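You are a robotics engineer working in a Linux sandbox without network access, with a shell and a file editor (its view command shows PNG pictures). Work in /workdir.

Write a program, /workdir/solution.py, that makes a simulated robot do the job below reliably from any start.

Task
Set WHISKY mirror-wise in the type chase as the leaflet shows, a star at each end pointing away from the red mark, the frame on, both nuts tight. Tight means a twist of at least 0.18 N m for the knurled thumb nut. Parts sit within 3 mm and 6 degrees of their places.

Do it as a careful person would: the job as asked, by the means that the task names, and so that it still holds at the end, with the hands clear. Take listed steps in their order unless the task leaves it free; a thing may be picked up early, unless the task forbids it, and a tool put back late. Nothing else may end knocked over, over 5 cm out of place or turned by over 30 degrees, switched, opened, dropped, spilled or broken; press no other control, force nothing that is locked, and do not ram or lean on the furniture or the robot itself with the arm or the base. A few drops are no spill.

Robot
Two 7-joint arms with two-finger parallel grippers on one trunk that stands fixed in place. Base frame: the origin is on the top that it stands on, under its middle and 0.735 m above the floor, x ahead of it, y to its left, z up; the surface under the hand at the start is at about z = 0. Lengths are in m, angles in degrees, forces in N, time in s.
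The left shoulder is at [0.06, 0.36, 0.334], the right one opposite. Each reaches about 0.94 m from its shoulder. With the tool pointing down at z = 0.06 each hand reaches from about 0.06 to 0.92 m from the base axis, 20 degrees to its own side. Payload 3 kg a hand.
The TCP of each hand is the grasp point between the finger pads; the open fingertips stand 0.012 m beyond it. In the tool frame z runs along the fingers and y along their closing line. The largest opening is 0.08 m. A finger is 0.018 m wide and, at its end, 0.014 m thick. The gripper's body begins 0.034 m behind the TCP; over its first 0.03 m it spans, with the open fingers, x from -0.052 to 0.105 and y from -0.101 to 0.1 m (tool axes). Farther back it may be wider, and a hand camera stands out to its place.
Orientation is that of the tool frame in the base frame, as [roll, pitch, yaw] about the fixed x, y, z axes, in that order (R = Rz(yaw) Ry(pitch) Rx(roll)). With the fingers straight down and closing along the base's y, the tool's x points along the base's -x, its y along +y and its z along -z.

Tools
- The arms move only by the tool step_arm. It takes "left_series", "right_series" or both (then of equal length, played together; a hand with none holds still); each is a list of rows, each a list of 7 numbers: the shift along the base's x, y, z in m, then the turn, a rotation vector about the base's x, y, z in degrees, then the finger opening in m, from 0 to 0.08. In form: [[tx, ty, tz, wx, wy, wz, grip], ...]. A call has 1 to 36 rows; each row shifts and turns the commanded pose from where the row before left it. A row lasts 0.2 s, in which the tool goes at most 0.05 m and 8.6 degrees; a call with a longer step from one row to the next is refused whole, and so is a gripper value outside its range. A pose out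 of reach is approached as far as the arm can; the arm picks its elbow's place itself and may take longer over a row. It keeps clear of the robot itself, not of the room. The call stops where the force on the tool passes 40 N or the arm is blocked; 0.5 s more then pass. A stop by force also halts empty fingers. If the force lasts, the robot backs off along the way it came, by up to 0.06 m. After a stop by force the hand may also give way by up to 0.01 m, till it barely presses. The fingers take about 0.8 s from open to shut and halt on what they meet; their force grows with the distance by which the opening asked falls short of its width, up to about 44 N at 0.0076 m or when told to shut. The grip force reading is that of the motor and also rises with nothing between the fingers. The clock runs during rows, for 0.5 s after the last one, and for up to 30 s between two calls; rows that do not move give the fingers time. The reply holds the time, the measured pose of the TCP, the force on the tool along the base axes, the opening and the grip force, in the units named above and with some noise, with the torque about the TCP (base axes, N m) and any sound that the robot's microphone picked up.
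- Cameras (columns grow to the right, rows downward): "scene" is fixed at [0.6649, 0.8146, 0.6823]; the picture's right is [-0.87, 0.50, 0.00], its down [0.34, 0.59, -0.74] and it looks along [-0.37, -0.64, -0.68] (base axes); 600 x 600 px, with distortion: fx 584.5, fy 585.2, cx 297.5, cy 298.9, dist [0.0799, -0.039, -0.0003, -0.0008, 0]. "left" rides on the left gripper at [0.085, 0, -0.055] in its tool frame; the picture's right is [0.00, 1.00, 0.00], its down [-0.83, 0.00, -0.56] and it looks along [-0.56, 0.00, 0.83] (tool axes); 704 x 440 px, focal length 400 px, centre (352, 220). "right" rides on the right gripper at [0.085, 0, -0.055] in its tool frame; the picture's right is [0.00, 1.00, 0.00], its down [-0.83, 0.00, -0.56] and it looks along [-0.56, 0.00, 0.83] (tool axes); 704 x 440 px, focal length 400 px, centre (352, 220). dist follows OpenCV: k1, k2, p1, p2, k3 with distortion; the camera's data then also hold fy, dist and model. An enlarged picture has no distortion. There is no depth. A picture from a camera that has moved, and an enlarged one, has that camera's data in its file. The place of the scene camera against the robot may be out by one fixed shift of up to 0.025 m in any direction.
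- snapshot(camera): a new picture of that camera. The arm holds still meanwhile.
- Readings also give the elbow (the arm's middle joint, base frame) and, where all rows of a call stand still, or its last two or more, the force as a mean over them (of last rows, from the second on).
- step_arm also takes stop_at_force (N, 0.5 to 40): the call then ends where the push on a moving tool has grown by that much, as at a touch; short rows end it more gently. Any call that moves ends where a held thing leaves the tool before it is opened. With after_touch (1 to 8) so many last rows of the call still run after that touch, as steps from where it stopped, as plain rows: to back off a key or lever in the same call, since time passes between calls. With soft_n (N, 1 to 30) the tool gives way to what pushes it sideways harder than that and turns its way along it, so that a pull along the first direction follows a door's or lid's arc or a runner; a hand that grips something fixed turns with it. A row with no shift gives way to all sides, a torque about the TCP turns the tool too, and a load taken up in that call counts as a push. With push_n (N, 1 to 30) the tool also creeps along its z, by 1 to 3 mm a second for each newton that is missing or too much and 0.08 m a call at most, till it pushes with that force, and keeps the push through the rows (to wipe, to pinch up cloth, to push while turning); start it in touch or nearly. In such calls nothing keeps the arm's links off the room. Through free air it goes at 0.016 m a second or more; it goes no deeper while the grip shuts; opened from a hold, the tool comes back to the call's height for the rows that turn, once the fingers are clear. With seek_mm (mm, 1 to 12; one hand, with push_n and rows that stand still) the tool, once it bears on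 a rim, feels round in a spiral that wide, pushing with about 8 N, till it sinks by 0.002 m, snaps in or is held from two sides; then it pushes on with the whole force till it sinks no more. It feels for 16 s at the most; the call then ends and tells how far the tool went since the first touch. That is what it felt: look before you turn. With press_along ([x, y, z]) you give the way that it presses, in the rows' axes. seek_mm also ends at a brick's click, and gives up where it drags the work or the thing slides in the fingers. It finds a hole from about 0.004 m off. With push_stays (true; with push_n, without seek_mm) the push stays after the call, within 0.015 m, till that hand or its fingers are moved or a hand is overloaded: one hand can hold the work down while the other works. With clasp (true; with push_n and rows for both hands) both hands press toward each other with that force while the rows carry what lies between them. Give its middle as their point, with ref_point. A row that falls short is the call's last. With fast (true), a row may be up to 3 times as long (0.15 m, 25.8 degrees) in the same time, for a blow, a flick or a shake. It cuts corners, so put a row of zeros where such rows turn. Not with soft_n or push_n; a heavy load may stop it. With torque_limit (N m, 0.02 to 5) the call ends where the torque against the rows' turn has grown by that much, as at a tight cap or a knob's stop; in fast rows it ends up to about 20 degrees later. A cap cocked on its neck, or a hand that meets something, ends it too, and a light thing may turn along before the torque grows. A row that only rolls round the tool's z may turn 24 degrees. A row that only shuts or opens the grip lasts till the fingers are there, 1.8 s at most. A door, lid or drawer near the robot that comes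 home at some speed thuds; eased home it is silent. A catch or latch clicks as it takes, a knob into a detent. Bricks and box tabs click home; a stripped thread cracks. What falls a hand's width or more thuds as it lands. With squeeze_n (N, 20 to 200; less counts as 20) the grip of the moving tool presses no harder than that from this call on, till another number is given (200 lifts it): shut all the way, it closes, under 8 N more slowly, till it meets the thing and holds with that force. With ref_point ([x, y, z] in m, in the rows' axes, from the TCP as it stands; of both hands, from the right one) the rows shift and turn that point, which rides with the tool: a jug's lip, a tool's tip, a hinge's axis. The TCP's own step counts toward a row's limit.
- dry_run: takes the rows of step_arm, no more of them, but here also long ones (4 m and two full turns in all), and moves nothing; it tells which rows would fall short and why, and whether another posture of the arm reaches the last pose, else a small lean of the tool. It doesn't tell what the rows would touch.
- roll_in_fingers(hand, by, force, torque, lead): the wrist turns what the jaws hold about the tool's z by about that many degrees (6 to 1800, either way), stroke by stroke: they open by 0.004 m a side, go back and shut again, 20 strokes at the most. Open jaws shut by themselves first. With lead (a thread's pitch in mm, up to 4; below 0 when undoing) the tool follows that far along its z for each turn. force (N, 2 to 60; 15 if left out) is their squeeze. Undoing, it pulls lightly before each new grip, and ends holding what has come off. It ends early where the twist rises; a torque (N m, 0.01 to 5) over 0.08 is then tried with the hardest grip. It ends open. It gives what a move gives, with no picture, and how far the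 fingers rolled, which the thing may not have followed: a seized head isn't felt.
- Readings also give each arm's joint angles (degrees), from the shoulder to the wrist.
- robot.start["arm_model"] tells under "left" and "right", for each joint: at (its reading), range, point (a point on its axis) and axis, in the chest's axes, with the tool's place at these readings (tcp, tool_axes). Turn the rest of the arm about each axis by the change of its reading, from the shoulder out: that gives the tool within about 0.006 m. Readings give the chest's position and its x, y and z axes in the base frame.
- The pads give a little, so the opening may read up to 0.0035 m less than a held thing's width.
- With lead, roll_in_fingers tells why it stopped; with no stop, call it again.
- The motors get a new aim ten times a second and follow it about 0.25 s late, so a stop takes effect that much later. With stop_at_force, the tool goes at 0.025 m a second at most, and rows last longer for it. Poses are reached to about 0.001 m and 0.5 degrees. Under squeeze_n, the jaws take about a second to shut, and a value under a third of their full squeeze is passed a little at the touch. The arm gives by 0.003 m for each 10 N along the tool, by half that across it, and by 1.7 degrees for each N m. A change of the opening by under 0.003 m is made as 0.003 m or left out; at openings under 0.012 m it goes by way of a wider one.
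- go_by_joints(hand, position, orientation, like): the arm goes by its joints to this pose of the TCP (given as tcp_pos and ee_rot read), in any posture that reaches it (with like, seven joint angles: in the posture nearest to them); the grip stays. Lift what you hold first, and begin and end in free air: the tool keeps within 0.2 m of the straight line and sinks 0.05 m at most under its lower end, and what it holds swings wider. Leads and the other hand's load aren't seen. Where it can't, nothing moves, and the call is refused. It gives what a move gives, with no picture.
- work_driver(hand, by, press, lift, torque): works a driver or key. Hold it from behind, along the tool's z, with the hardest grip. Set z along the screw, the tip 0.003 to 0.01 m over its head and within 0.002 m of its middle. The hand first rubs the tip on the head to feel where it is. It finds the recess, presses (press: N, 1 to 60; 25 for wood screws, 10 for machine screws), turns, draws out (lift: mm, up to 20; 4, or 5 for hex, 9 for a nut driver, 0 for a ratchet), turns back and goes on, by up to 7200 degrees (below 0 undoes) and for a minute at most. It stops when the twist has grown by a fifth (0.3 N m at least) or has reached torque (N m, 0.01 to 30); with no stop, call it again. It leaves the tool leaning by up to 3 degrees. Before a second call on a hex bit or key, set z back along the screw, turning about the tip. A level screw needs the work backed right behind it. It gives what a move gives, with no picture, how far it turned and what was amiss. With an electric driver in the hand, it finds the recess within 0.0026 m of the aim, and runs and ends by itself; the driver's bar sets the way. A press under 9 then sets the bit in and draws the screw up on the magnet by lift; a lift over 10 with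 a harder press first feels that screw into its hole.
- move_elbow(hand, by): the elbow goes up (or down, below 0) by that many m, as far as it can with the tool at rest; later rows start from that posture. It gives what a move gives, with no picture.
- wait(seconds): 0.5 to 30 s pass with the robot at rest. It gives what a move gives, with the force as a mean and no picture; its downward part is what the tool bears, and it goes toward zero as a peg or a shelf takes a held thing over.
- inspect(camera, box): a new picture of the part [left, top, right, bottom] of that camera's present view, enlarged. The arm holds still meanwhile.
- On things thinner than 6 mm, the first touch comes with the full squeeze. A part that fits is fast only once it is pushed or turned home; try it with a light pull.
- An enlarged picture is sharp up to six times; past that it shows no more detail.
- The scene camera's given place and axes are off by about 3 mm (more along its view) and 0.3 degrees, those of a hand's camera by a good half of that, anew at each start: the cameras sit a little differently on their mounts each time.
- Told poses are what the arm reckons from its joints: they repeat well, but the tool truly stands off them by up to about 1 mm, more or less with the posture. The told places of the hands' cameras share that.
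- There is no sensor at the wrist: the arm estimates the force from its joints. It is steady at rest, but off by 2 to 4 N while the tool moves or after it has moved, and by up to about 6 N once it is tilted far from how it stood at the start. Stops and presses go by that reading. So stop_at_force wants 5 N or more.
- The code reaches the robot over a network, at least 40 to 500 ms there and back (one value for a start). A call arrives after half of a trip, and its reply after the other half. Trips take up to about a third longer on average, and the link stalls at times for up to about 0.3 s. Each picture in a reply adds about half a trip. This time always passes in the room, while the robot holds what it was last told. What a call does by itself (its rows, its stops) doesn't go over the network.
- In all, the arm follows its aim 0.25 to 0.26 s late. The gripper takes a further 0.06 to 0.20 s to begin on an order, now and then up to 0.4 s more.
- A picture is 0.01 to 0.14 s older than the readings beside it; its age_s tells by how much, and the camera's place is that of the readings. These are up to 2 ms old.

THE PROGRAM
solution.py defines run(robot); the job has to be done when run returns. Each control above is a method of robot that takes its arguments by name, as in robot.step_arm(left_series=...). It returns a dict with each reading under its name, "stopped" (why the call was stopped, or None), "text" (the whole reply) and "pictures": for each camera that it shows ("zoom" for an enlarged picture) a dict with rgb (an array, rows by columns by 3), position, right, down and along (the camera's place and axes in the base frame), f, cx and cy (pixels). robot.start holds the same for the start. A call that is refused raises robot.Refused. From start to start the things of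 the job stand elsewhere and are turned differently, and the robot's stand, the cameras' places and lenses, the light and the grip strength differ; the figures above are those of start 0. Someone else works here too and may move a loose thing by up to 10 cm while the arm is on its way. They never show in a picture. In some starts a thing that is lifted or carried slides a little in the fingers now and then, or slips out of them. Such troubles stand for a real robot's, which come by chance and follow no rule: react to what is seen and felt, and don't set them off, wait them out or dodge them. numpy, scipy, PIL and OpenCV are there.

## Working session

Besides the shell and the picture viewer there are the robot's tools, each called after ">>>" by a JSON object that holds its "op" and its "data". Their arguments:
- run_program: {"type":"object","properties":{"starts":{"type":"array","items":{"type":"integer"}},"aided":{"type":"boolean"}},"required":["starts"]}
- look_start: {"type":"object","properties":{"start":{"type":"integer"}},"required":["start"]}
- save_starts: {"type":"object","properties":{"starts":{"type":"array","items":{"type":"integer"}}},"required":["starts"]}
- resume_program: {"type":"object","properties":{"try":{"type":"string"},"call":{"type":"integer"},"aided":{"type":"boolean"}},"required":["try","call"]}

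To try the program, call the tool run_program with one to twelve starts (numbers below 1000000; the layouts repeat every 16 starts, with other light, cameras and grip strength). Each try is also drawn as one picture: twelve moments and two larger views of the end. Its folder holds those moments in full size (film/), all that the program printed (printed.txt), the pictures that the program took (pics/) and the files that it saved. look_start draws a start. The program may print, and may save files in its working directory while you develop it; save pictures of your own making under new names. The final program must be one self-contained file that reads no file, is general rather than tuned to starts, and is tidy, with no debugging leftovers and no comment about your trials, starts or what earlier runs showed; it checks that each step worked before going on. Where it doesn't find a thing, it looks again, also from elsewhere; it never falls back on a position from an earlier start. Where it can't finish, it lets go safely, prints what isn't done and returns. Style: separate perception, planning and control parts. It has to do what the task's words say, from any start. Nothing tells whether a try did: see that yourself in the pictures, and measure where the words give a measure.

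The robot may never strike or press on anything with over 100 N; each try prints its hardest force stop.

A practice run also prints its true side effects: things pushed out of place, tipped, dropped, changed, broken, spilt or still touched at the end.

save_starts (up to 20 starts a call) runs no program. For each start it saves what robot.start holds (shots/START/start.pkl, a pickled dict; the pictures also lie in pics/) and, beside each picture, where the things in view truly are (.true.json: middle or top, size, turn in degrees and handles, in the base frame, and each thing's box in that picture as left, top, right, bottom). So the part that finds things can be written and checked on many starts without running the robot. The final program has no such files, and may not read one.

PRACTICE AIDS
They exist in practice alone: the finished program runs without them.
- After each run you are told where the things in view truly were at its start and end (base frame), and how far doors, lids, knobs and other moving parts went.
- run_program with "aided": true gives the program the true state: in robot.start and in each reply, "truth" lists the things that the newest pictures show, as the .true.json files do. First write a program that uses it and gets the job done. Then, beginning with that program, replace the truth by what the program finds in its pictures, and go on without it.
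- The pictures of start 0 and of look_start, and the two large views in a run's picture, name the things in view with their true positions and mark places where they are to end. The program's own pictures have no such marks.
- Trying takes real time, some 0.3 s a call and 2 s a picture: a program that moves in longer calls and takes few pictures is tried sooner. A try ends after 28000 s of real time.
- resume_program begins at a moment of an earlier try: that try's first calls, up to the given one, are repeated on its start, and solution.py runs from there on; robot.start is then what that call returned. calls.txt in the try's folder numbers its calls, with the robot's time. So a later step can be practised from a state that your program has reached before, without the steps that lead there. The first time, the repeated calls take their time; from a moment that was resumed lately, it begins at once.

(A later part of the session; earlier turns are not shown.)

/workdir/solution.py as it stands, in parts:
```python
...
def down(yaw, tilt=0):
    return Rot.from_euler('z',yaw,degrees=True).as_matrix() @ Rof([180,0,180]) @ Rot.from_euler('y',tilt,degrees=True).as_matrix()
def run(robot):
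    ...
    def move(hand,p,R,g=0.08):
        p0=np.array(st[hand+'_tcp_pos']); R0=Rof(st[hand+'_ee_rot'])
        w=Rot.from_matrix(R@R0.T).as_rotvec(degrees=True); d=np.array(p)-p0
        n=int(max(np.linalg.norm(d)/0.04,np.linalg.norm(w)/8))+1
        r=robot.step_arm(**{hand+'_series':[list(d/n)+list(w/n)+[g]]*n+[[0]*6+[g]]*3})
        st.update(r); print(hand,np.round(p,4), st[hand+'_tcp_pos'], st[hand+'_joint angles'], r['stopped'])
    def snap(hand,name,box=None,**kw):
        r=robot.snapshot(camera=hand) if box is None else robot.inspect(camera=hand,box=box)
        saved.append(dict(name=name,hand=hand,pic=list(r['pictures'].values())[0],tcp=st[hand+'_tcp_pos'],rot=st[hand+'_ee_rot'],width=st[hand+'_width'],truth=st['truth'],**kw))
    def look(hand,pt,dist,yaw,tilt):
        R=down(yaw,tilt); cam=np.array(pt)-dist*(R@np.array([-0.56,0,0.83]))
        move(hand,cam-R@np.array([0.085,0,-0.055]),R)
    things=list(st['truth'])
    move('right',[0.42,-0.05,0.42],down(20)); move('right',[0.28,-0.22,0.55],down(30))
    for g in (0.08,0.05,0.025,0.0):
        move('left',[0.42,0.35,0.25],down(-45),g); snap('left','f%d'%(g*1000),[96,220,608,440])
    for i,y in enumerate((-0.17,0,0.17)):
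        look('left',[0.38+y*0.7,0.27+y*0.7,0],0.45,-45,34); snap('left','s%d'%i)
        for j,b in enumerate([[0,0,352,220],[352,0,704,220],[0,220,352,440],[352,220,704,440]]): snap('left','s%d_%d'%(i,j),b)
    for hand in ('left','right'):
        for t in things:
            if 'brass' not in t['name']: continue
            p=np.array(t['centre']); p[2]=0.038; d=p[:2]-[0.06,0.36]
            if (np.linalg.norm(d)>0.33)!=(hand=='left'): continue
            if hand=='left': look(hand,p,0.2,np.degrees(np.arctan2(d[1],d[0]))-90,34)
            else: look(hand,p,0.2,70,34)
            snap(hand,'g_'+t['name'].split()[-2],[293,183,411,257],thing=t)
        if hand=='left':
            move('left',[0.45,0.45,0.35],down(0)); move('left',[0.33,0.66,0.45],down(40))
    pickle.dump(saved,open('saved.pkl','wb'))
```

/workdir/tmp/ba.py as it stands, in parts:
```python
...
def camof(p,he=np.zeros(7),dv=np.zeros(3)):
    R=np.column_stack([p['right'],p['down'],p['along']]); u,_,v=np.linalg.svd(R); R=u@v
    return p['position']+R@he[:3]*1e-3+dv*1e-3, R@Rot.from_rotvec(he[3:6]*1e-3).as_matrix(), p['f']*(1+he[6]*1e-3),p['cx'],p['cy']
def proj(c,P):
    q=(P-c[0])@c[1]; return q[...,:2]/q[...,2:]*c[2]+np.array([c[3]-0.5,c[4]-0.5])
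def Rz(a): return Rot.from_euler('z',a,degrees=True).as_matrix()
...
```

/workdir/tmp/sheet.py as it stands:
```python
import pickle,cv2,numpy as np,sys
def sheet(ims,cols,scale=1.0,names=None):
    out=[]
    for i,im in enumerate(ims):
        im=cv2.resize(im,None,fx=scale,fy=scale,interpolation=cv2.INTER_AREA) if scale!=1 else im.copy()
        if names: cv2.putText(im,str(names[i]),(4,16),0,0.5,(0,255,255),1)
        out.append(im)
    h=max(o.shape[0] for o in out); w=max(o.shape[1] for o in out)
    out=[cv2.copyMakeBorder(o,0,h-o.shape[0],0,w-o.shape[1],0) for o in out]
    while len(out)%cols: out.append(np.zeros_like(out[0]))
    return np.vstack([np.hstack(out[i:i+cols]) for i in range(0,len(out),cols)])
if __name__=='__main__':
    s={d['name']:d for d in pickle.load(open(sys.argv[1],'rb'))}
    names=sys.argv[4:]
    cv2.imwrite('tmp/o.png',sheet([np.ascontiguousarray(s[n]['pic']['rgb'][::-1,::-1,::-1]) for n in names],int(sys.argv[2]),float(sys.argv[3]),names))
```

>>> {"op": "run_program", "data": {"starts": [1,6], "aided": true}}

```text
start 1: the program ran to its end; ended at 53 s after 46 calls; force stops 0; side effects: none; picture: runs/008_start1/film.png
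truly, at the start (base frame, m): steel type chase middle [0.466, 0.295, 0.022], turned -135.0 degrees; brass star type middle [0.276, 0.34, 0.019], turned -99.0 degrees; brass letter y type middle [0.29, 0.236, 0.019], turned -129.0 degrees; brass letter k type middle [0.66, 0.487, 0.019], turned -132.0 degrees; brass letter s type middle [0.381, 0.332, 0.019], turned 126.0 degrees; brass letter i type middle [0.485, 0.523, 0.019], turned 15.0 degrees; brass letter h type middle [0.285, 0.177, 0.019], turned -56.0 degrees; brass letter w type middle [0.405, 0.398, 0.019], turned -29.0 degrees; brass star type middle [0.5, 0.438, 0.019], turned 162.0 degrees; orange clamp frame middle [0.604, 0.272, 0.018], turned -136.0 degrees; knurled thumb nut middle [0.352, 0.174, 0.007], turned -46.0 degrees; knurled thumb nut middle [0.356, 0.109, 0.007], turned -162.0 degrees; strap stamp leaflet middle [0.701, 0.123, 0.133], turned -131.0 degrees; small carton of rivets middle [0.543, -0.178, 0.025], turned -131.0 degrees; small carton of burrs middle [0.488, -0.234, 0.033], turned -136.0 degrees; frame rest middle [0.604, 0.272, 0.007], turned -136.0 degrees
truly, at the end (base frame, m): steel type chase middle [0.466, 0.295, 0.022], turned -135.0 degrees; brass star type middle [0.276, 0.34, 0.019], turned -99.0 degrees; brass letter y type middle [0.29, 0.236, 0.019], turned -129.0 degrees; brass letter k type middle [0.66, 0.487, 0.019], turned -132.0 degrees; brass letter s type middle [0.381, 0.332, 0.019], turned 126.0 degrees; brass letter i type middle [0.485, 0.523, 0.019], turned 15.0 degrees; brass letter h type middle [0.285, 0.177, 0.019], turned -56.0 degrees; brass letter w type middle [0.405, 0.398, 0.019], turned -29.0 degrees; brass star type middle [0.5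, 0.438, 0.019], turned 162.0 degrees; orange clamp frame middle [0.604, 0.272, 0.018], turned -136.0 degrees; knurled thumb nut middle [0.352, 0.174, 0.007], turned -46.0 degrees; knurled thumb nut middle [0.356, 0.109, 0.007], turned -162.0 degrees; frame rest middle [0.604, 0.272, 0.007], turned -136.0 degrees; strap stamp leaflet middle [0.701, 0.123, 0.133], turned -131.0 degrees
right [ 0.42 -0.05  0.42] [0.4198, -0.0503, 0.4202] [32.7, -15.7, 7.2, 122.5, 2.1, 72.9, 19.2] None
right [ 0.28 -0.22  0.55] [0.2796, -0.2199, 0.5492] [33.8, -49.7, -0.6, 128.6, -0.7, 101.3, 3.4] None
left [0.42 0.35 0.25] [0.4197, 0.3498, 0.2491] [-6.0, -26.8, 8.1, 158.8, 5.0, 47.9, -47.2] None
left [0.42 0.35 0.25] [0.4202, 0.3501, 0.2506] [-6.0, -26.9, 8.0, 158.6, 4.9, 48.2, -47.2] None
left [0.42 0.35 0.25] [0.4202, 0.3501, 0.2506] [-6.0, -26.9, 8.0, 158.6, 4.9, 48.2, -47.2] None
left [0.42 0.35 0.25] [0.4201, 0.3501, 0.2499] [-6.2, -27.0, 8.3, 159.0, 4.8, 47.5, -46.6] None
left [0.289  0.123  0.3574] [0.2885, 0.123, 0.3568] [5.1, -21.1, 36.7, 130.7, 7.7, 100.7, -9.9] None
left [0.408  0.242  0.3574] [0.408, 0.2418, 0.3573] [-3.2, -13.3, 26.6, 126.5, -7.3, 96.8, -22.8] None
left [0.527  0.361  0.3574] [0.5273, 0.3604, 0.357] [-10.1, 2.0, 19.1, 111.6, -19.9, 95.0, -32.5] None
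left [0.6682 0.4482 0.1451] [0.6671, 0.4481, 0.1452] [-14.2, 31.0, 15.6, 105.5, -47.3, 63.0, -48.8] None
left [0.4992 0.4859 0.1451] [0.4999, 0.4862, 0.1451] [-19.6, 9.7, 13.0, 137.8, -46.3, 52.7, -40.1] None
left [0.4093 0.3586 0.1451] [0.4092, 0.359, 0.145] [-9.8, -5.1, 21.8, 156.6, -42.0, 48.5, -38.0] None
left [0.5069 0.3989 0.1451] [0.5073, 0.3983, 0.1453] [-13.0, 8.8, 17.6, 139.1, -46.7, 53.0, -39.4] None
left [0.45 0.45 0.35] [0.4497, 0.4502, 0.3497] [-22.8, -27.1, 8.9, 143.1, 4.4, 63.7, -16.9] None
left [0.33 0.66 0.45] [0.3298, 0.6603, 0.4498] [-42.4, -28.3, -4.6, 129.5, -2.2, 78.8, -6.0] None
right [0.2896 0.3773 0.1451] [0.2881, 0.2902, 0.2034] [65.0, 67.1, 17.0, 29.5, -12.3, 113.6, 9.9] None
right [0.3036 0.2733 0.1451] [0.3031, 0.2717, 0.1454] [65.7, 72.4, 12.0, 28.1, -10.9, 113.8, 1.2] None
right [0.3946 0.3693 0.1451] [0.3031, 0.2717, 0.1453] [65.7, 72.4, 12.0, 28.1, -10.9, 113.8, 1.2] None
right [0.2986 0.2143 0.1451] [0.2979, 0.2138, 0.1452] [56.8, 49.2, 16.4, 71.5, -11.5, 95.3, 4.4] None

start 6: the program ran to its end; ended at 51 s after 46 calls; force stops 0; side effects: none; picture: runs/008_start6/film.png
truly, at the start (base frame, m): steel type chase middle [0.457, 0.282, 0.022], turned -138.0 degrees; brass star type middle [0.305, 0.339, 0.019], turned 31.0 degrees; brass letter y type middle [0.3, 0.264, 0.019], turned 141.0 degrees; brass letter k type middle [0.625, 0.471, 0.019], turned 145.0 degrees; brass letter s type middle [0.359, 0.316, 0.019], turned -166.0 degrees; brass letter i type middle [0.367, 0.428, 0.019], turned -67.0 degrees; brass letter h type middle [0.296, 0.183, 0.019], turned 139.0 degrees; brass letter w type middle [0.289, 0.405, 0.019], turned 75.0 degrees; brass star type middle [0.429, 0.517, 0.019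], turned 117.0 degrees; orange clamp frame middle [0.592, 0.281, 0.018], turned -135.0 degrees; knurled thumb nut middle [0.451, 0.148, 0.007], turned 136.0 degrees; knurled thumb nut middle [0.332, 0.081, 0.007], turned 119.0 degrees; strap stamp leaflet middle [0.637, 0.097, 0.133], turned -133.0 degrees; frame rest middle [0.592, 0.281, 0.007], turned -135.0 degrees; small carton of snaps middle [0.432, -0.289, 0.029], turned -138.0 degrees
truly, at the end (base frame, m): steel type chase middle [0.457, 0.282, 0.022], turned -138.0 degrees; brass star type middle [0.305, 0.339, 0.019], turned 31.0 degrees; brass letter y type middle [0.3, 0.264, 0.019], turned 141.0 degrees; brass letter k type middle [0.625, 0.471, 0.019], turned 145.0 degrees; brass letter s type middle [0.359, 0.316, 0.019], turned -166.0 degrees; brass letter i type middle [0.367, 0.428, 0.019], turned -67.0 degrees; brass letter h type middle [0.296, 0.183, 0.019], turned 139.0 degrees; brass letter w type middle [0.289, 0.405, 0.019], turned 75.0 degrees; brass star type middle [0.429, 0.517, 0.019], turned 117.0 degrees; orange clamp frame middle [0.592, 0.281, 0.018], turned -135.0 degrees; knurled thumb nut middle [0.451, 0.148, 0.007], turned 136.0 degrees; knurled thumb nut middle [0.332, 0.081, 0.007], turned 119.0 degrees; frame rest middle [0.592, 0.281, 0.007], turned -135.0 degrees; strap stamp leaflet middle [0.637, 0.097, 0.133], turned -133.0 degrees
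right [ 0.42 -0.05  0.42] [0.4209, -0.0498, 0.4204] [33.6, -15.4, 6.4, 122.2, 1.8, 73.1, 19.4] None
right [ 0.28 -0.22  0.55] [0.2793, -0.2201, 0.5494] [34.9, -49.9, -1.3, 128.7, -0.8, 101.2, 3.7] None
left [0.42 0.35 0.25] [0.4197, 0.35, 0.2496] [-9.2, -27.1, 11.3, 158.8, 7.1, 48.1, -48.9] None
left [0.42 0.35 0.25] [0.4197, 0.3501, 0.2496] [-9.2, -27.1, 11.3, 158.8, 7.1, 48.1, -48.9] None
left [0.42 0.35 0.25] [0.4205, 0.3498, 0.2504] [-9.3, -27.2, 11.6, 158.7, 6.7, 48.0, -48.4] None
left [0.42 0.35 0.25] [0.42, 0.3502, 0.2504] [-9.2, -27.2, 11.3, 158.7, 7.1, 48.2, -48.9] None
left [0.289  0.123  0.3574] [0.2889, 0.1235, 0.3573] [0.2, -22.7, 40.8, 130.7, 9.0, 101.0, -11.6] None
left [0.408  0.242  0.3574] [0.4079, 0.242, 0.3573] [-8.2, -13.9, 31.1, 126.5, -6.6, 96.9, -23.6] None
left [0.527  0.361  0.3574] [0.527, 0.3608, 0.3575] [-14.9, 1.6, 23.8, 112.0, -19.9, 94.6, -32.7] None
left [0.6327 0.4321 0.1451] [0.6324, 0.4321, 0.1449] [-18.0, 26.6, 20.7, 113.5, -49.5, 61.9, -44.7] None
left [0.4445 0.4805 0.1451] [0.4442, 0.4803, 0.1453] [-24.5, 2.6, 17.3, 147.4, -45.2, 50.8, -38.6] None
left [0.45 0.45 0.35] [0.4506, 0.4507, 0.3498] [-26.1, -27.2, 11.9, 142.9, 5.9, 63.9, -18.0] None
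left [0.33 0.66 0.45] [0.3298, 0.6602, 0.45] [-45.3, -28.2, -2.2, 129.5, -1.1, 78.9, -7.2] None
right [0.3186 0.3763 0.1451] [0.3131, 0.2821, 0.2084] [63.8, 68.1, 16.4, 26.7, -13.1, 114.8, 8.0] None
right [0.3136 0.3013 0.1451] [0.3132, 0.282, 0.2079] [64.1, 69.2, 16.3, 24.8, -13.1, 115.6, 7.8] None
right [0.3726 0.3533 0.1451] [0.3133, 0.2821, 0.2065] [64.1, 69.4, 16.3, 24.6, -13.2, 115.7, 7.8] None
right [0.3806 0.4653 0.1451] [0.3131, 0.282, 0.2057] [64.1, 67.6, 14.9, 27.9, -12.0, 114.1, 7.3] None
right [0.3096 0.2203 0.1451] [0.3096, 0.2202, 0.145] [54.2, 52.3, 20.5, 67.1, -15.1, 97.4, 5.0] None
right [0.3026 0.4423 0.1451] [0.3074, 0.269, 0.145] [63.8, 73.2, 17.6, 27.3, -15.7, 114.6, 2.4] None
```

```bash
cd /workdir; python3 tmp/sheet.py runs/008_start1/saved.pkl 3 0.7 s0 s1 s2 g_k g_i g_w g_y g_h f80
```

```text
(no output)
```

View /workdir/tmp/o.png

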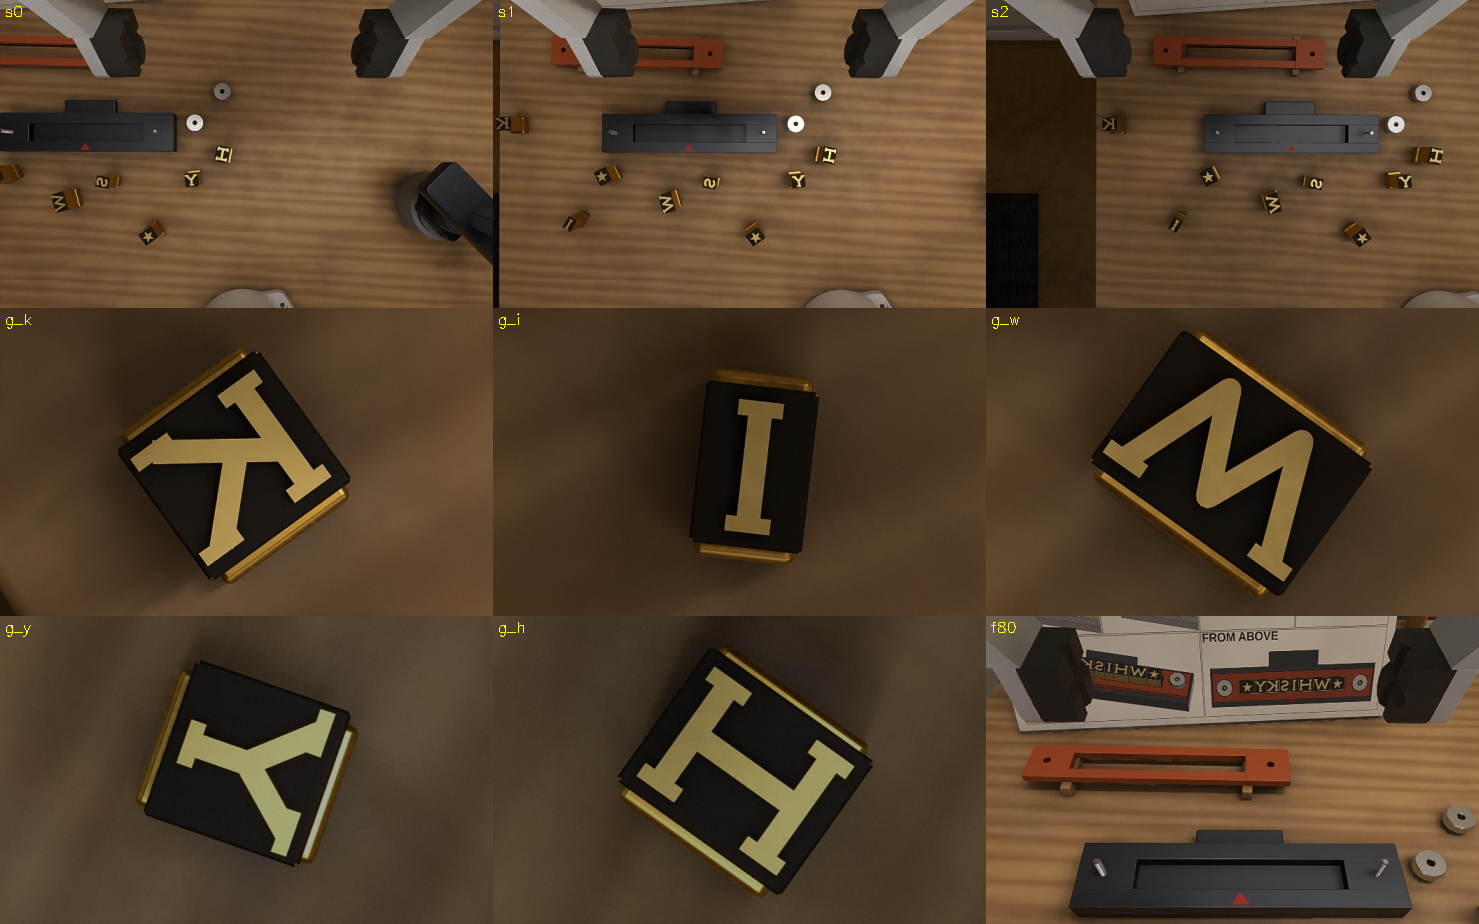

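```bash
cd /workdir
python3 - <<'E'
s=open('/workdir/solution.py').read()
i=s.index("    things=list")
s=s[:i]+'''    things=list(st['truth'])
    move('right',[0.42,-0.05,0.42],down(20)); move('right',[0.28,-0.22,0.55],down(30))
    t=[t for t in things if 'letter s' in t['name']][0]
    p=np.array(t['centre']); p[2]=0.038
    look('left',p,0.2,-80,34); snap('left','g_s',[293,183,411,257],thing=t)
    move('left',[0.40,0.27,0.30],down(0),0.034)
    look('right',[0.39,0.27,0.37],0.40,90,-56)
    snap('right','h0'); snap('right','h0z',[192,120,512,320])
    move('left',[0.40,0.27,0.30],down(-90),0.034)
    snap('right','h1'); snap('right','h1z',[192,120,512,320])
    pickle.dump(saved,open('saved.pkl','wb'))
'''
open('/workdir/solution.py','w').write(s)
E
```

```text
(no output)
```

>>> {"op": "run_program", "data": {"starts": [3], "aided": true}}

```text
start 3: the program ran to its end; ended at 22 s after 11 calls; force stops 0; side effects: none; picture: runs/009_start3/film.png
truly, at the start (base frame, m): steel type chase middle [0.423, 0.307, 0.022], turned -130.0 degrees; brass star type middle [0.321, 0.325, 0.019], turned 4.0 degrees; brass letter y type middle [0.228, 0.418, 0.019], turned -82.0 degrees; brass letter k type middle [0.585, 0.524, 0.019], turned 146.0 degrees; brass letter s type middle [0.395, 0.402, 0.019], turned 66.0 degrees; brass letter i type middle [0.457, 0.476, 0.019], turned -123.0 degrees; brass letter h type middle [0.328, 0.078, 0.019], turned -61.0 degrees; brass letter w type middle [0.398, 0.483, 0.019], turned 51.0 degrees; brass star type middle [0.526, 0.556, 0.019], turned 90.0 degrees; orange clamp frame middle [0.602, 0.298, 0.018], turned -118.0 degrees; knurled thumb nut middle [0.477, 0.168, 0.007], turned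 47.0 degrees; knurled thumb nut middle [0.385, 0.044, 0.007], turned -171.0 degrees; strap stamp leaflet middle [0.705, 0.103, 0.133], turned -137.0 degrees; small carton of rivets middle [0.543, -0.178, 0.025], turned -131.0 degrees; frame rest middle [0.602, 0.298, 0.007], turned -118.0 degrees; small carton of burrs middle [0.488, -0.234, 0.033], turned -136.0 degrees
truly, at the end (base frame, m): steel type chase middle [0.423, 0.307, 0.022], turned -130.0 degrees; brass star type middle [0.321, 0.325, 0.019], turned 4.0 degrees; brass letter y type middle [0.228, 0.418, 0.019], turned -82.0 degrees; brass letter k type middle [0.585, 0.524, 0.019], turned 146.0 degrees; brass letter s type middle [0.395, 0.402, 0.019], turned 66.0 degrees; brass letter i type middle [0.457, 0.476, 0.019], turned -123.0 degrees; brass letter h type middle [0.328, 0.078, 0.019], turned -61.0 degrees; brass letter w type middle [0.398, 0.483, 0.019], turned 51.0 degrees; brass star type middle [0.526, 0.556, 0.019], turned 90.0 degrees; orange clamp frame middle [0.602, 0.298, 0.018], turned -118.0 degrees; knurled thumb nut middle [0.477, 0.168, 0.007], turned 47.0 degrees; knurled thumb nut middle [0.385, 0.044, 0.007], turned -171.0 degrees; frame rest middle [0.602, 0.298, 0.007], turned -118.0 degrees; strap stamp leaflet middle [0.705, 0.103, 0.133], turned -137.0 degrees; small carton of burrs middle [0.488, -0.234, 0.033], turned -136.0 degrees
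right [ 0.42 -0.05  0.42] [0.4195, -0.0501, 0.42] [1.8, -19.1, 34.4, 122.2, 11.0, 74.1, 11.5] None
right [ 0.28 -0.22  0.55] [0.2801, -0.2201, 0.5499] [7.9, -51.8, 12.3, 128.2, 10.0, 102.7, -11.8] None
left [0.4019 0.3629 0.1451] [0.403, 0.3626, 0.145] [-9.4, -5.4, 21.1, 156.9, -40.2, 49.5, -36.1] None
left [0.4  0.27 0.3 ] [0.3995, 0.2702, 0.3001] [-5.4, -35.3, 19.8, 155.4, 13.0, 59.0, 3.8] None
right [ 0.39   -0.0374  0.4097] [0.3906, -0.0372, 0.4103] [48.7, -30.9, -13.1, 149.1, 62.3, 41.7, -96.9] None
left [0.4  0.27 0.3 ] [0.3996, 0.2704, 0.3] [13.3, -33.2, 1.5, 155.6, 0.9, 57.9, -75.9] None
```

```bash
cd /workdir; cat > tmp/hand.py <<'E'
import sys; sys.path.insert(0,'tmp')
from ba import *
from sheet import sheet
S={d['name']:d for d in pickle.load(open('runs/009_start3/saved.pkl','rb'))}
ims=[]
for n in ('h0','h1'):
    c=camof(S[n]['pic']); X,Z=np.meshgrid(np.arange(-150,150,0.5),np.arange(240,-30,-0.5))
    P=np.stack([0.40+X*1e-3,0.27+0*X,0.30+Z*1e-3],-1); uv=proj(c,P).astype(np.float32)
    im=cv2.remap(np.ascontiguousarray(S[n]['pic']['rgb'][...,::-1]),uv[...,0],uv[...,1],cv2.INTER_CUBIC)
    for x in range(-140,150,20): cv2.line(im,((x+150)*2,0),((x+150)*2,540),(0,160,0),1); cv2.putText(im,str(x),((x+150)*2+2,535),0,0.35,(0,255,255))
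    for z in range(-20,240,20): cv2.line(im,(0,(240-z)*2),(600,(240-z)*2),(0,160,0),1); cv2.putText(im,str(z),(2,(240-z)*2-2),0,0.35,(0,255,255))
    ims.append(im)
cv2.imwrite('tmp/o.png',sheet(ims,2))
E
python3 tmp/hand.py
```

```text
(no output)
```

View /workdir/tmp/o.png

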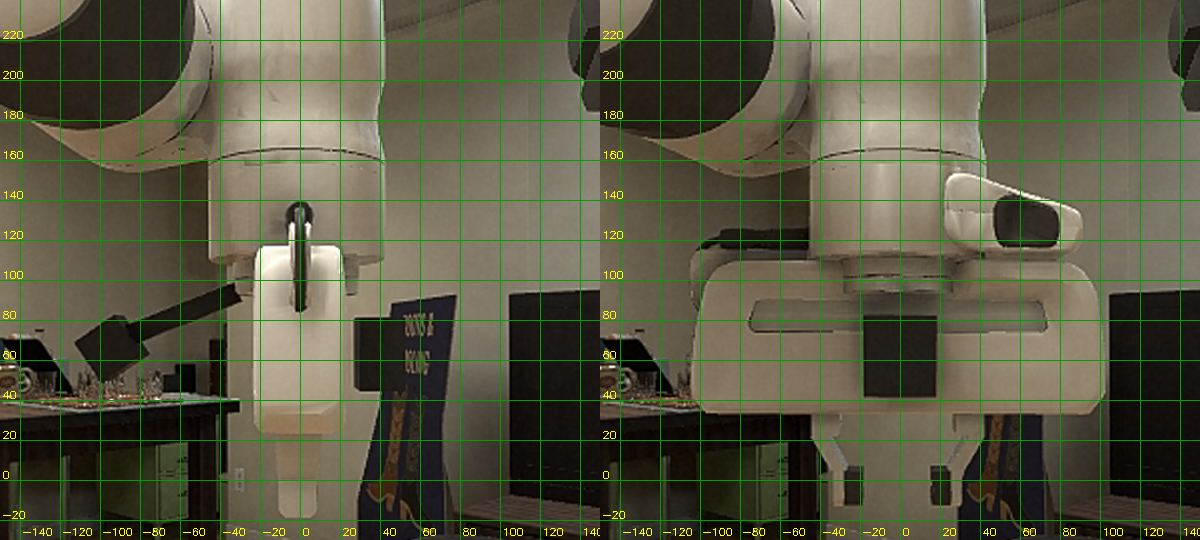

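```bash
cd /workdir
cat > tmp/glyphs.py <<'E'
import sys; sys.path.insert(0,'tmp')
from ba import *
from sheet import sheet
import io,contextlib
D=pickle.load(open('runs/008_start1/saved.pkl','rb'))
G={}
for d in D:
    if d['name'] in('g_k','g_i','g_w','g_y','g_h'): G[d['name'][2:]]=d
    if d['name']=='g_star' and d['hand']=='left': G['star']=d
G['s']=pickle.load(open('runs/009_start3/saved.pkl','rb'))[0]
ims=[];OUT={}
for k,d in G.items():
    t=d['thing']; c=camof(d['pic']); img=d['pic']['rgb']
    x,y,a=t['centre'][0]*1e3,t['centre'][1]*1e3,t['yaw']; w=t['size'][0]*500; bd=10
    def rectify(z,sc=1):
        X,Y=np.meshgrid(np.arange(-360,361)*0.05*sc,np.arange(300,-301,-1)*0.05*sc)
        P=(np.stack([X,Y,0*X+z],-1)@Rz(a).T+[x,y,0])*1e-3; uv=proj(c,P).astype(np.float32)
        return cv2.remap(img,uv[...,0],uv[...,1],cv2.INTER_CUBIC)
    for it in range(3):
        r=cv2.GaussianBlur(rectify(36),(0,0),2)[...,0].astype(float)
        dark=np.percentile(r[150:450,260:460],10); wood=np.median(np.r_[r[:,:12].ravel(),r[:,-12:].ravel()])
        m=(r<(dark+wood)/2).astype(np.uint8); m=cv2.morphologyEx(m,cv2.MORPH_OPEN,np.ones((5,5)))
        n,lab,st,_=cv2.connectedComponentsWithStats(m); big=1+np.argmax(st[1:,4])
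        (cx,cy),(A,B),ang=cv2.minAreaRect(np.argwhere(lab==big)[:,::-1].astype(np.float32))
        if ang>45: ang-=90; A,B=B,A
        x,y,_=np.array([x,y,0])+Rz(a)@[(cx-360)*.05,-(cy-300)*.05,0]; a-=ang
    sc=B*.05/20
    r=rectify(38,sc); g=cv2.GaussianBlur(r,(0,0),1.5)[...,1].astype(float); W=A*.05/sc
    inner=np.zeros(g.shape,bool); inner[300-194:300+195,int(360-W*10+5):int(360+W*10-4)]=1
    thr,_=cv2.threshold(g[inner].astype(np.uint8),0,255,cv2.THRESH_OTSU)
    m=((g>thr)&inner).astype(np.uint8); cs,_=cv2.findContours(m,cv2.RETR_EXTERNAL,cv2.CHAIN_APPROX_NONE); cn=max(cs,key=cv2.contourArea)
    poly=cv2.approxPolyDP(cn,3.5,True)[:,0]; P=np.column_stack([(poly[:,0]-360)*.05,(300-poly[:,1])*.05])
    print(k,'width %.2f scale %.3f yaw err %.1f'%(W,sc,a-t['yaw']),len(P),np.round(P,1).tolist()); OUT[k]=(W,P)
    im=np.ascontiguousarray(r[...,::-1]); cv2.polylines(im,[poly],True,(0,255,0),1); ims.append(im)
cv2.imwrite('tmp/o.png',sheet(ims,4,0.5,list(G)))
pickle.dump(OUT,open('tmp/glyphs.pkl','wb'))
E
python3 tmp/glyphs.py
```

```text
k width 22.34 scale 1.045 yaw err 0.0 29 [[-8.2, 7.5], [-8.2, 5.9], [-6.4, 5.9], [-6.2, 5.5], [0.1, 1.1], [-6.6, -5.8], [-8.2, -5.9], [-8.2, -7.6], [-3.1, -7.6], [-3.0, -6.0], [2.4, -0.6], [5.4, -2.7], [5.4, -5.6], [4.2, -5.9], [4.2, -7.6], [9.4, -7.5], [9.3, -5.8], [8.1, -5.7], [8.0, 5.6], [9.3, 6.0], [9.2, 7.6], [4.2, 7.6], [4.2, 5.9], [5.4, 5.8], [5.4, 0.8], [-2.8, 6.4], [-3.1, 7.6], [-4.9, 7.8], [-5.2, 7.6]]
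i width 17.93 scale 0.993 yaw err -0.5 13 [[-4.7, 8.0], [-4.8, 6.2], [-3.4, 6.0], [-3.4, -6.0], [-4.7, -6.2], [-4.8, -7.8], [0.6, -8.0], [0.7, -6.2], [-0.6, -6.1], [-0.6, 5.2], [-0.5, 6.1], [0.6, 6.2], [0.7, 7.8]]
w width 29.04 scale 0.985 yaw err -0.3 29 [[-13.6, 8.0], [-13.6, 6.2], [-12.0, 6.0], [-7.0, -7.2], [-6.4, -8.1], [-5.8, -8.5], [-5.1, -8.5], [-4.1, -7.7], [-0.0, 1.4], [4.1, -7.8], [5.1, -8.5], [6.3, -8.2], [6.9, -7.2], [12.0, 6.2], [13.5, 6.2], [13.4, 8.0], [8.0, 8.0], [8.0, 6.2], [8.8, 6.0], [5.2, -3.3], [1.2, 5.6], [0.7, 6.2], [0.0, 6.4], [-0.8, 6.2], [-1.5, 5.2], [-5.3, -3.3], [-8.8, 6.2], [-8.1, 6.2], [-8.1, 8.0]]
star width 26.32 scale 1.152 yaw err -0.2 10 [[10.2, 0.4], [5.1, 0.5], [3.4, 5.2], [1.6, 0.4], [-3.6, 0.4], [0.6, -2.8], [-0.9, -7.8], [3.2, -4.9], [7.6, -7.7], [6.2, -2.8]]
y width 20.32 scale 1.085 yaw err -0.2 19 [[9.1, 7.6], [4.1, 7.6], [4.0, 5.8], [0.8, 2.2], [-2.5, 5.8], [-2.6, 7.6], [-7.6, 7.4], [-7.6, 5.8], [-6.1, 5.8], [-0.6, -0.4], [-0.5, -5.6], [-1.7, -5.8], [-1.6, -7.4], [3.4, -7.4], [3.4, -5.6], [2.2, -5.5], [2.2, -0.4], [7.6, 5.8], [9.2, 5.9]]
h width 24.03 scale 1.450 yaw err 0.1 30 [[-3.6, 2.5], [-3.6, 1.3], [-2.7, 1.2], [-2.7, -7.0], [-2.8, -7.4], [-3.6, -7.4], [-3.6, -8.6], [0.1, -8.6], [0.2, -7.4], [-0.6, -7.4], [-0.8, -7.1], [-0.6, -4.0], [7.7, -4.0], [7.8, -7.2], [6.8, -7.4], [6.8, -8.6], [10.6, -8.6], [10.7, -7.4], [9.8, -7.2], [9.8, 1.2], [10.6, 1.2], [10.6, 2.6], [6.9, 2.6], [6.8, 1.4], [7.8, 1.2], [7.6, -2.1], [-0.6, -2.1], [-0.8, 1.2], [0.2, 1.4], [0.2, 2.5]]
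s width 17.29 scale 0.995 yaw err 0.2 43 [[-0.2, 8.2], [-2.0, 8.0], [-3.5, 7.4], [-5.0, 6.3], [-5.6, 5.2], [-3.4, 3.6], [-2.6, 4.5], [-1.2, 5.2], [1.4, 5.2], [3.1, 4.3], [3.4, 3.8], [3.4, 3.0], [2.8, 2.4], [1.9, 1.8], [-1.9, 1.2], [-4.4, -0.1], [-5.9, -2.0], [-6.1, -3.7], [-5.4, -5.6], [-3.6, -7.3], [-1.4, -8.1], [0.5, -8.2], [1.8, -8.0], [3.8, -7.4], [4.8, -6.6], [5.9, -5.2], [3.7, -3.6], [2.3, -4.9], [1.2, -5.2], [-1.2, -5.2], [-2.8, -4.3], [-3.2, -3.6], [-3.1, -2.9], [-1.9, -1.8], [2.1, -1.2], [3.4, -0.7], [4.8, 0.2], [6.0, 1.8], [6.4, 3.7], [5.9, 5.3], [4.4, 6.9], [3.4, 7.6], [1.8, 8.1]]
```

View /workdir/tmp/o.png

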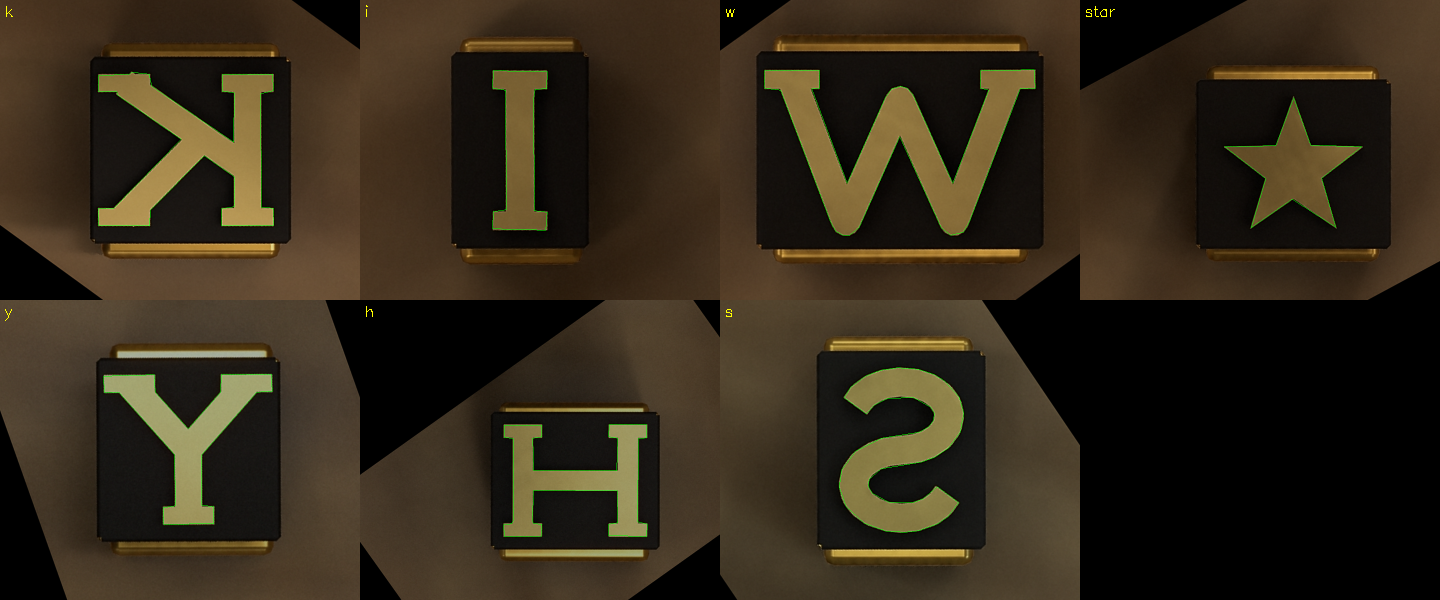

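```bash
cd /workdir; python3 - <<'E'
s=open('tmp/glyphs.py').read()
s=s.replace("m=(r<(dark+wood)/2)","m=(r<dark+0.22*(wood-dark))")
s=s.replace("    sc=B*.05/20\n","""    r=np.log(cv2.GaussianBlur(rectify(36),(0,0),1.5)[...,0].astype(float)+5)
    def edge(p,i0,sg):
        g=np.diff(p)*sg; j=i0-14+np.argmax(g[i0-14:i0+14]); return j+.5+.5*(g[j-1]-g[j+1])/(g[j-1]-2*g[j]+g[j+1])
    r=np.exp(r)
    px=np.median(r[120:480],0); py=np.median(r[:,int(360-w*16):int(360+w*16)],1)
    l,rr=edge(px,int(360-w*20),-1),edge(px,int(360+w*20),1); tp,bt=edge(py,100,-1),edge(py,500,1)
    x,y,_=np.array([x,y,0])+Rz(a)@[((l+rr)/2-360)*.05,-((tp+bt)/2-300)*.05,0]; A,B=rr-l,bt-tp
    sc=B*.05/20
""")
open('tmp/glyphs.py','w').write(s)
E
python3 tmp/glyphs.py
cat > tmp/fing.py <<'E'
import sys; sys.path.insert(0,'tmp')
from ba import *
from sheet import sheet
D=[d for d in pickle.load(open('runs/008_start6/saved.pkl','rb')) if d['name'][0]=='f']
ims=[]
for d in D[1:4:2]:
    c=camof(d['pic']); R=Rot.from_euler('xyz',d['rot'],degrees=True).as_matrix(); w=d['width']*500
    print(R.T@(c[0]-d['tcp']), R.T@c[1])
    X,Z=np.meshgrid(np.arange(0,32,0.05),np.arange(-14,16,0.05))
    P=np.stack([0*X+8.8,X+w,Z],-1)*1e-3@R.T+d['tcp']; uv=proj(c,P).astype(np.float32)
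    im=cv2.remap(np.ascontiguousarray(d['pic']['rgb'][...,::-1]),uv[...,0],uv[...,1],cv2.INTER_CUBIC)
    for x in range(0,32,4): cv2.line(im,(x*20,0),(x*20,600),(0,160,0),1); cv2.putText(im,str(x),(x*20+2,595),0,0.4,(0,255,255))
    for z in range(-12,16,4): cv2.line(im,(0,(z+14)*20),(640,(z+14)*20),(0,160,0),1); cv2.putText(im,str(z),(2,(z+14)*20-2),0,0.4,(0,255,255))
    ims.append(im)
cv2.imwrite('tmp/o.png',sheet(ims,2,0.8))
E
python3 tmp/fing.py
```

```text
k width 21.50 scale 0.986 yaw err 0.0 30 [[-9.8, 8.0], [-9.7, 6.2], [-7.9, 6.2], [-7.8, 5.9], [-1.0, 1.1], [-8.2, -6.2], [-9.8, -6.2], [-9.8, -8.0], [-4.4, -8.0], [-4.3, -6.4], [1.5, -0.6], [4.6, -2.8], [4.6, -6.1], [3.3, -6.2], [3.3, -8.0], [8.8, -8.0], [8.8, -6.2], [7.6, -6.2], [7.4, 6.1], [8.8, 6.2], [8.8, 8.0], [3.4, 8.0], [3.4, 6.2], [4.6, 6.0], [4.6, 0.8], [-4.1, 6.8], [-4.4, 8.0], [-5.9, 8.0], [-6.2, 8.2], [-6.5, 8.0]]
i width 13.96 scale 0.985 yaw err -0.4 12 [[-2.7, 8.0], [-2.7, 6.2], [-1.4, 6.1], [-1.4, -6.1], [-2.7, -6.2], [-2.7, -8.0], [2.7, -8.0], [2.8, -6.2], [1.5, -6.1], [1.5, 6.0], [2.8, 6.2], [2.8, 8.0]]
w width 28.99 scale 0.985 yaw err -0.3 29 [[-13.6, 8.0], [-13.6, 6.2], [-12.0, 6.1], [-6.8, -7.5], [-6.3, -8.2], [-5.7, -8.5], [-4.6, -8.2], [-4.1, -7.7], [0.0, 1.4], [4.1, -7.7], [5.1, -8.5], [6.3, -8.2], [6.8, -7.5], [11.9, 6.1], [13.5, 6.2], [13.4, 8.0], [8.0, 8.0], [8.0, 6.2], [8.8, 6.2], [8.8, 6.0], [5.3, -3.2], [1.2, 5.6], [0.3, 6.4], [-0.8, 6.2], [-1.5, 5.2], [-5.3, -3.2], [-8.9, 6.1], [-8.0, 6.2], [-8.1, 8.0]]
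star width 22.93 scale 0.987 yaw err -0.3 10 [[-8.1, 2.1], [-3.3, -1.6], [-5.0, -7.4], [-0.1, -4.1], [5.0, -7.4], [3.3, -1.6], [8.0, 2.1], [2.1, 2.2], [0.0, 7.8], [-2.1, 2.2]]
y width 20.03 scale 1.007 yaw err 0.0 19 [[-9.0, 8.0], [-9.0, 6.2], [-7.4, 6.2], [-1.5, -0.6], [-1.5, -6.1], [-2.7, -6.2], [-2.8, -8.0], [2.7, -8.0], [2.8, -6.2], [1.5, -6.1], [1.5, -0.6], [7.4, 6.2], [9.0, 6.2], [9.0, 8.0], [3.6, 8.0], [3.5, 6.2], [0.0, 2.2], [-3.6, 6.2], [-3.6, 8.0]]
h width 24.57 scale 1.008 yaw err 0.2 29 [[-10.2, 8.0], [-10.2, 6.2], [-9.0, 6.1], [-9.0, -6.1], [-10.3, -6.2], [-10.3, -8.0], [-4.9, -8.0], [-4.8, -6.2], [-6.2, -6.0], [-6.0, -1.4], [6.0, -1.5], [6.1, -6.1], [4.8, -6.2], [4.8, -8.0], [10.3, -8.0], [10.4, -6.2], [9.0, -6.0], [9.0, 6.1], [10.4, 6.2], [10.3, 8.0], [4.9, 8.0], [4.9, 6.2], [6.2, 6.0], [6.0, 1.5], [-6.0, 1.5], [-6.2, 6.0], [-6.0, 6.2], [-4.8, 6.2], [-4.8, 8.0]]
s width 16.98 scale 0.998 yaw err 0.2 42 [[-0.4, 8.2], [-2.1, 8.0], [-3.6, 7.4], [-5.2, 6.1], [-5.7, 5.2], [-3.4, 3.6], [-2.0, 5.0], [-0.2, 5.4], [1.0, 5.2], [2.9, 4.2], [3.2, 3.7], [3.2, 3.0], [2.0, 1.8], [-2.1, 1.2], [-4.7, -0.2], [-5.9, -1.7], [-6.2, -3.8], [-5.6, -5.6], [-3.8, -7.2], [-1.5, -8.1], [0.3, -8.2], [1.7, -8.0], [3.6, -7.4], [5.2, -6.1], [5.6, -5.2], [3.5, -3.6], [2.3, -4.8], [1.1, -5.2], [-1.3, -5.2], [-2.9, -4.4], [-3.3, -3.8], [-3.2, -3.0], [-2.0, -1.8], [2.0, -1.2], [3.4, -0.6], [4.8, 0.2], [5.8, 1.6], [6.2, 3.6], [5.8, 5.2], [4.8, 6.6], [3.3, 7.5], [1.7, 8.0]]
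[ 0.08539466  0.00011745 -0.05424941] [[ 1.74169220e-03 -8.27311744e-01 -5.61740372e-01]
 [ 9.99998453e-01  1.30363571e-03  1.18057452e-03]
 [-2.44398356e-04 -5.61741559e-01  8.27312735e-01]]
[ 0.08539466 -0.00016539 -0.05424892] [[ 1.92172401e-03 -8.27143322e-01 -5.61987750e-01]
 [ 9.99997930e-01  1.21363697e-03  1.63325324e-03]
 [-6.68885405e-04 -5.61989725e-01  8.27143942e-01]]
```

View /workdir/tmp/o.png

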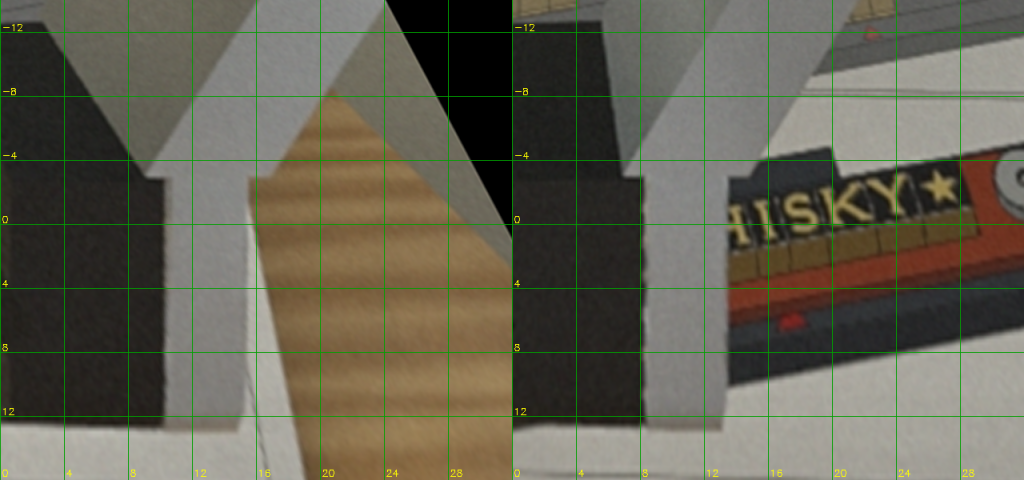

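>>> {"op": "save_starts", "data": {"starts": [16,17,18,19,20,21,22,23,24,25,26,27,28,29,30,31]}}

```text
shots/16: start.pkl, pics/000_scene.true.json, pics/000_right.true.json, pics/000_left.true.json
shots/17: start.pkl, pics/000_scene.true.json, pics/000_right.true.json, pics/000_left.true.json
shots/18: start.pkl, pics/000_scene.true.json, pics/000_right.true.json, pics/000_left.true.json
shots/19: start.pkl, pics/000_scene.true.json, pics/000_right.true.json, pics/000_left.true.json
shots/20: start.pkl, pics/000_scene.true.json, pics/000_right.true.json, pics/000_left.true.json
shots/21: start.pkl, pics/000_scene.true.json, pics/000_right.true.json, pics/000_left.true.json
shots/22: start.pkl, pics/000_scene.true.json, pics/000_right.true.json, pics/000_left.true.json
shots/23: start.pkl, pics/000_scene.true.json, pics/000_right.true.json, pics/000_left.true.json
shots/24: start.pkl, pics/000_scene.true.json, pics/000_right.true.json, pics/000_left.true.json
shots/25: start.pkl, pics/000_scene.true.json, pics/000_right.true.json, pics/000_left.true.json
shots/26: start.pkl, pics/000_scene.true.json, pics/000_right.true.json, pics/000_left.true.json
shots/27: start.pkl, pics/000_scene.true.json, pics/000_right.true.json, pics/000_left.true.json
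shots/28: start.pkl, pics/000_scene.true.json, pics/000_right.true.json, pics/000_left.true.json
shots/29: start.pkl, pics/000_scene.true.json, pics/000_right.true.json, pics/000_left.true.json
shots/30: start.pkl, pics/000_scene.true.json, pics/000_right.true.json, pics/000_left.true.json
shots/31: start.pkl, pics/000_scene.true.json, pics/000_right.true.json, pics/000_left.true.json
```

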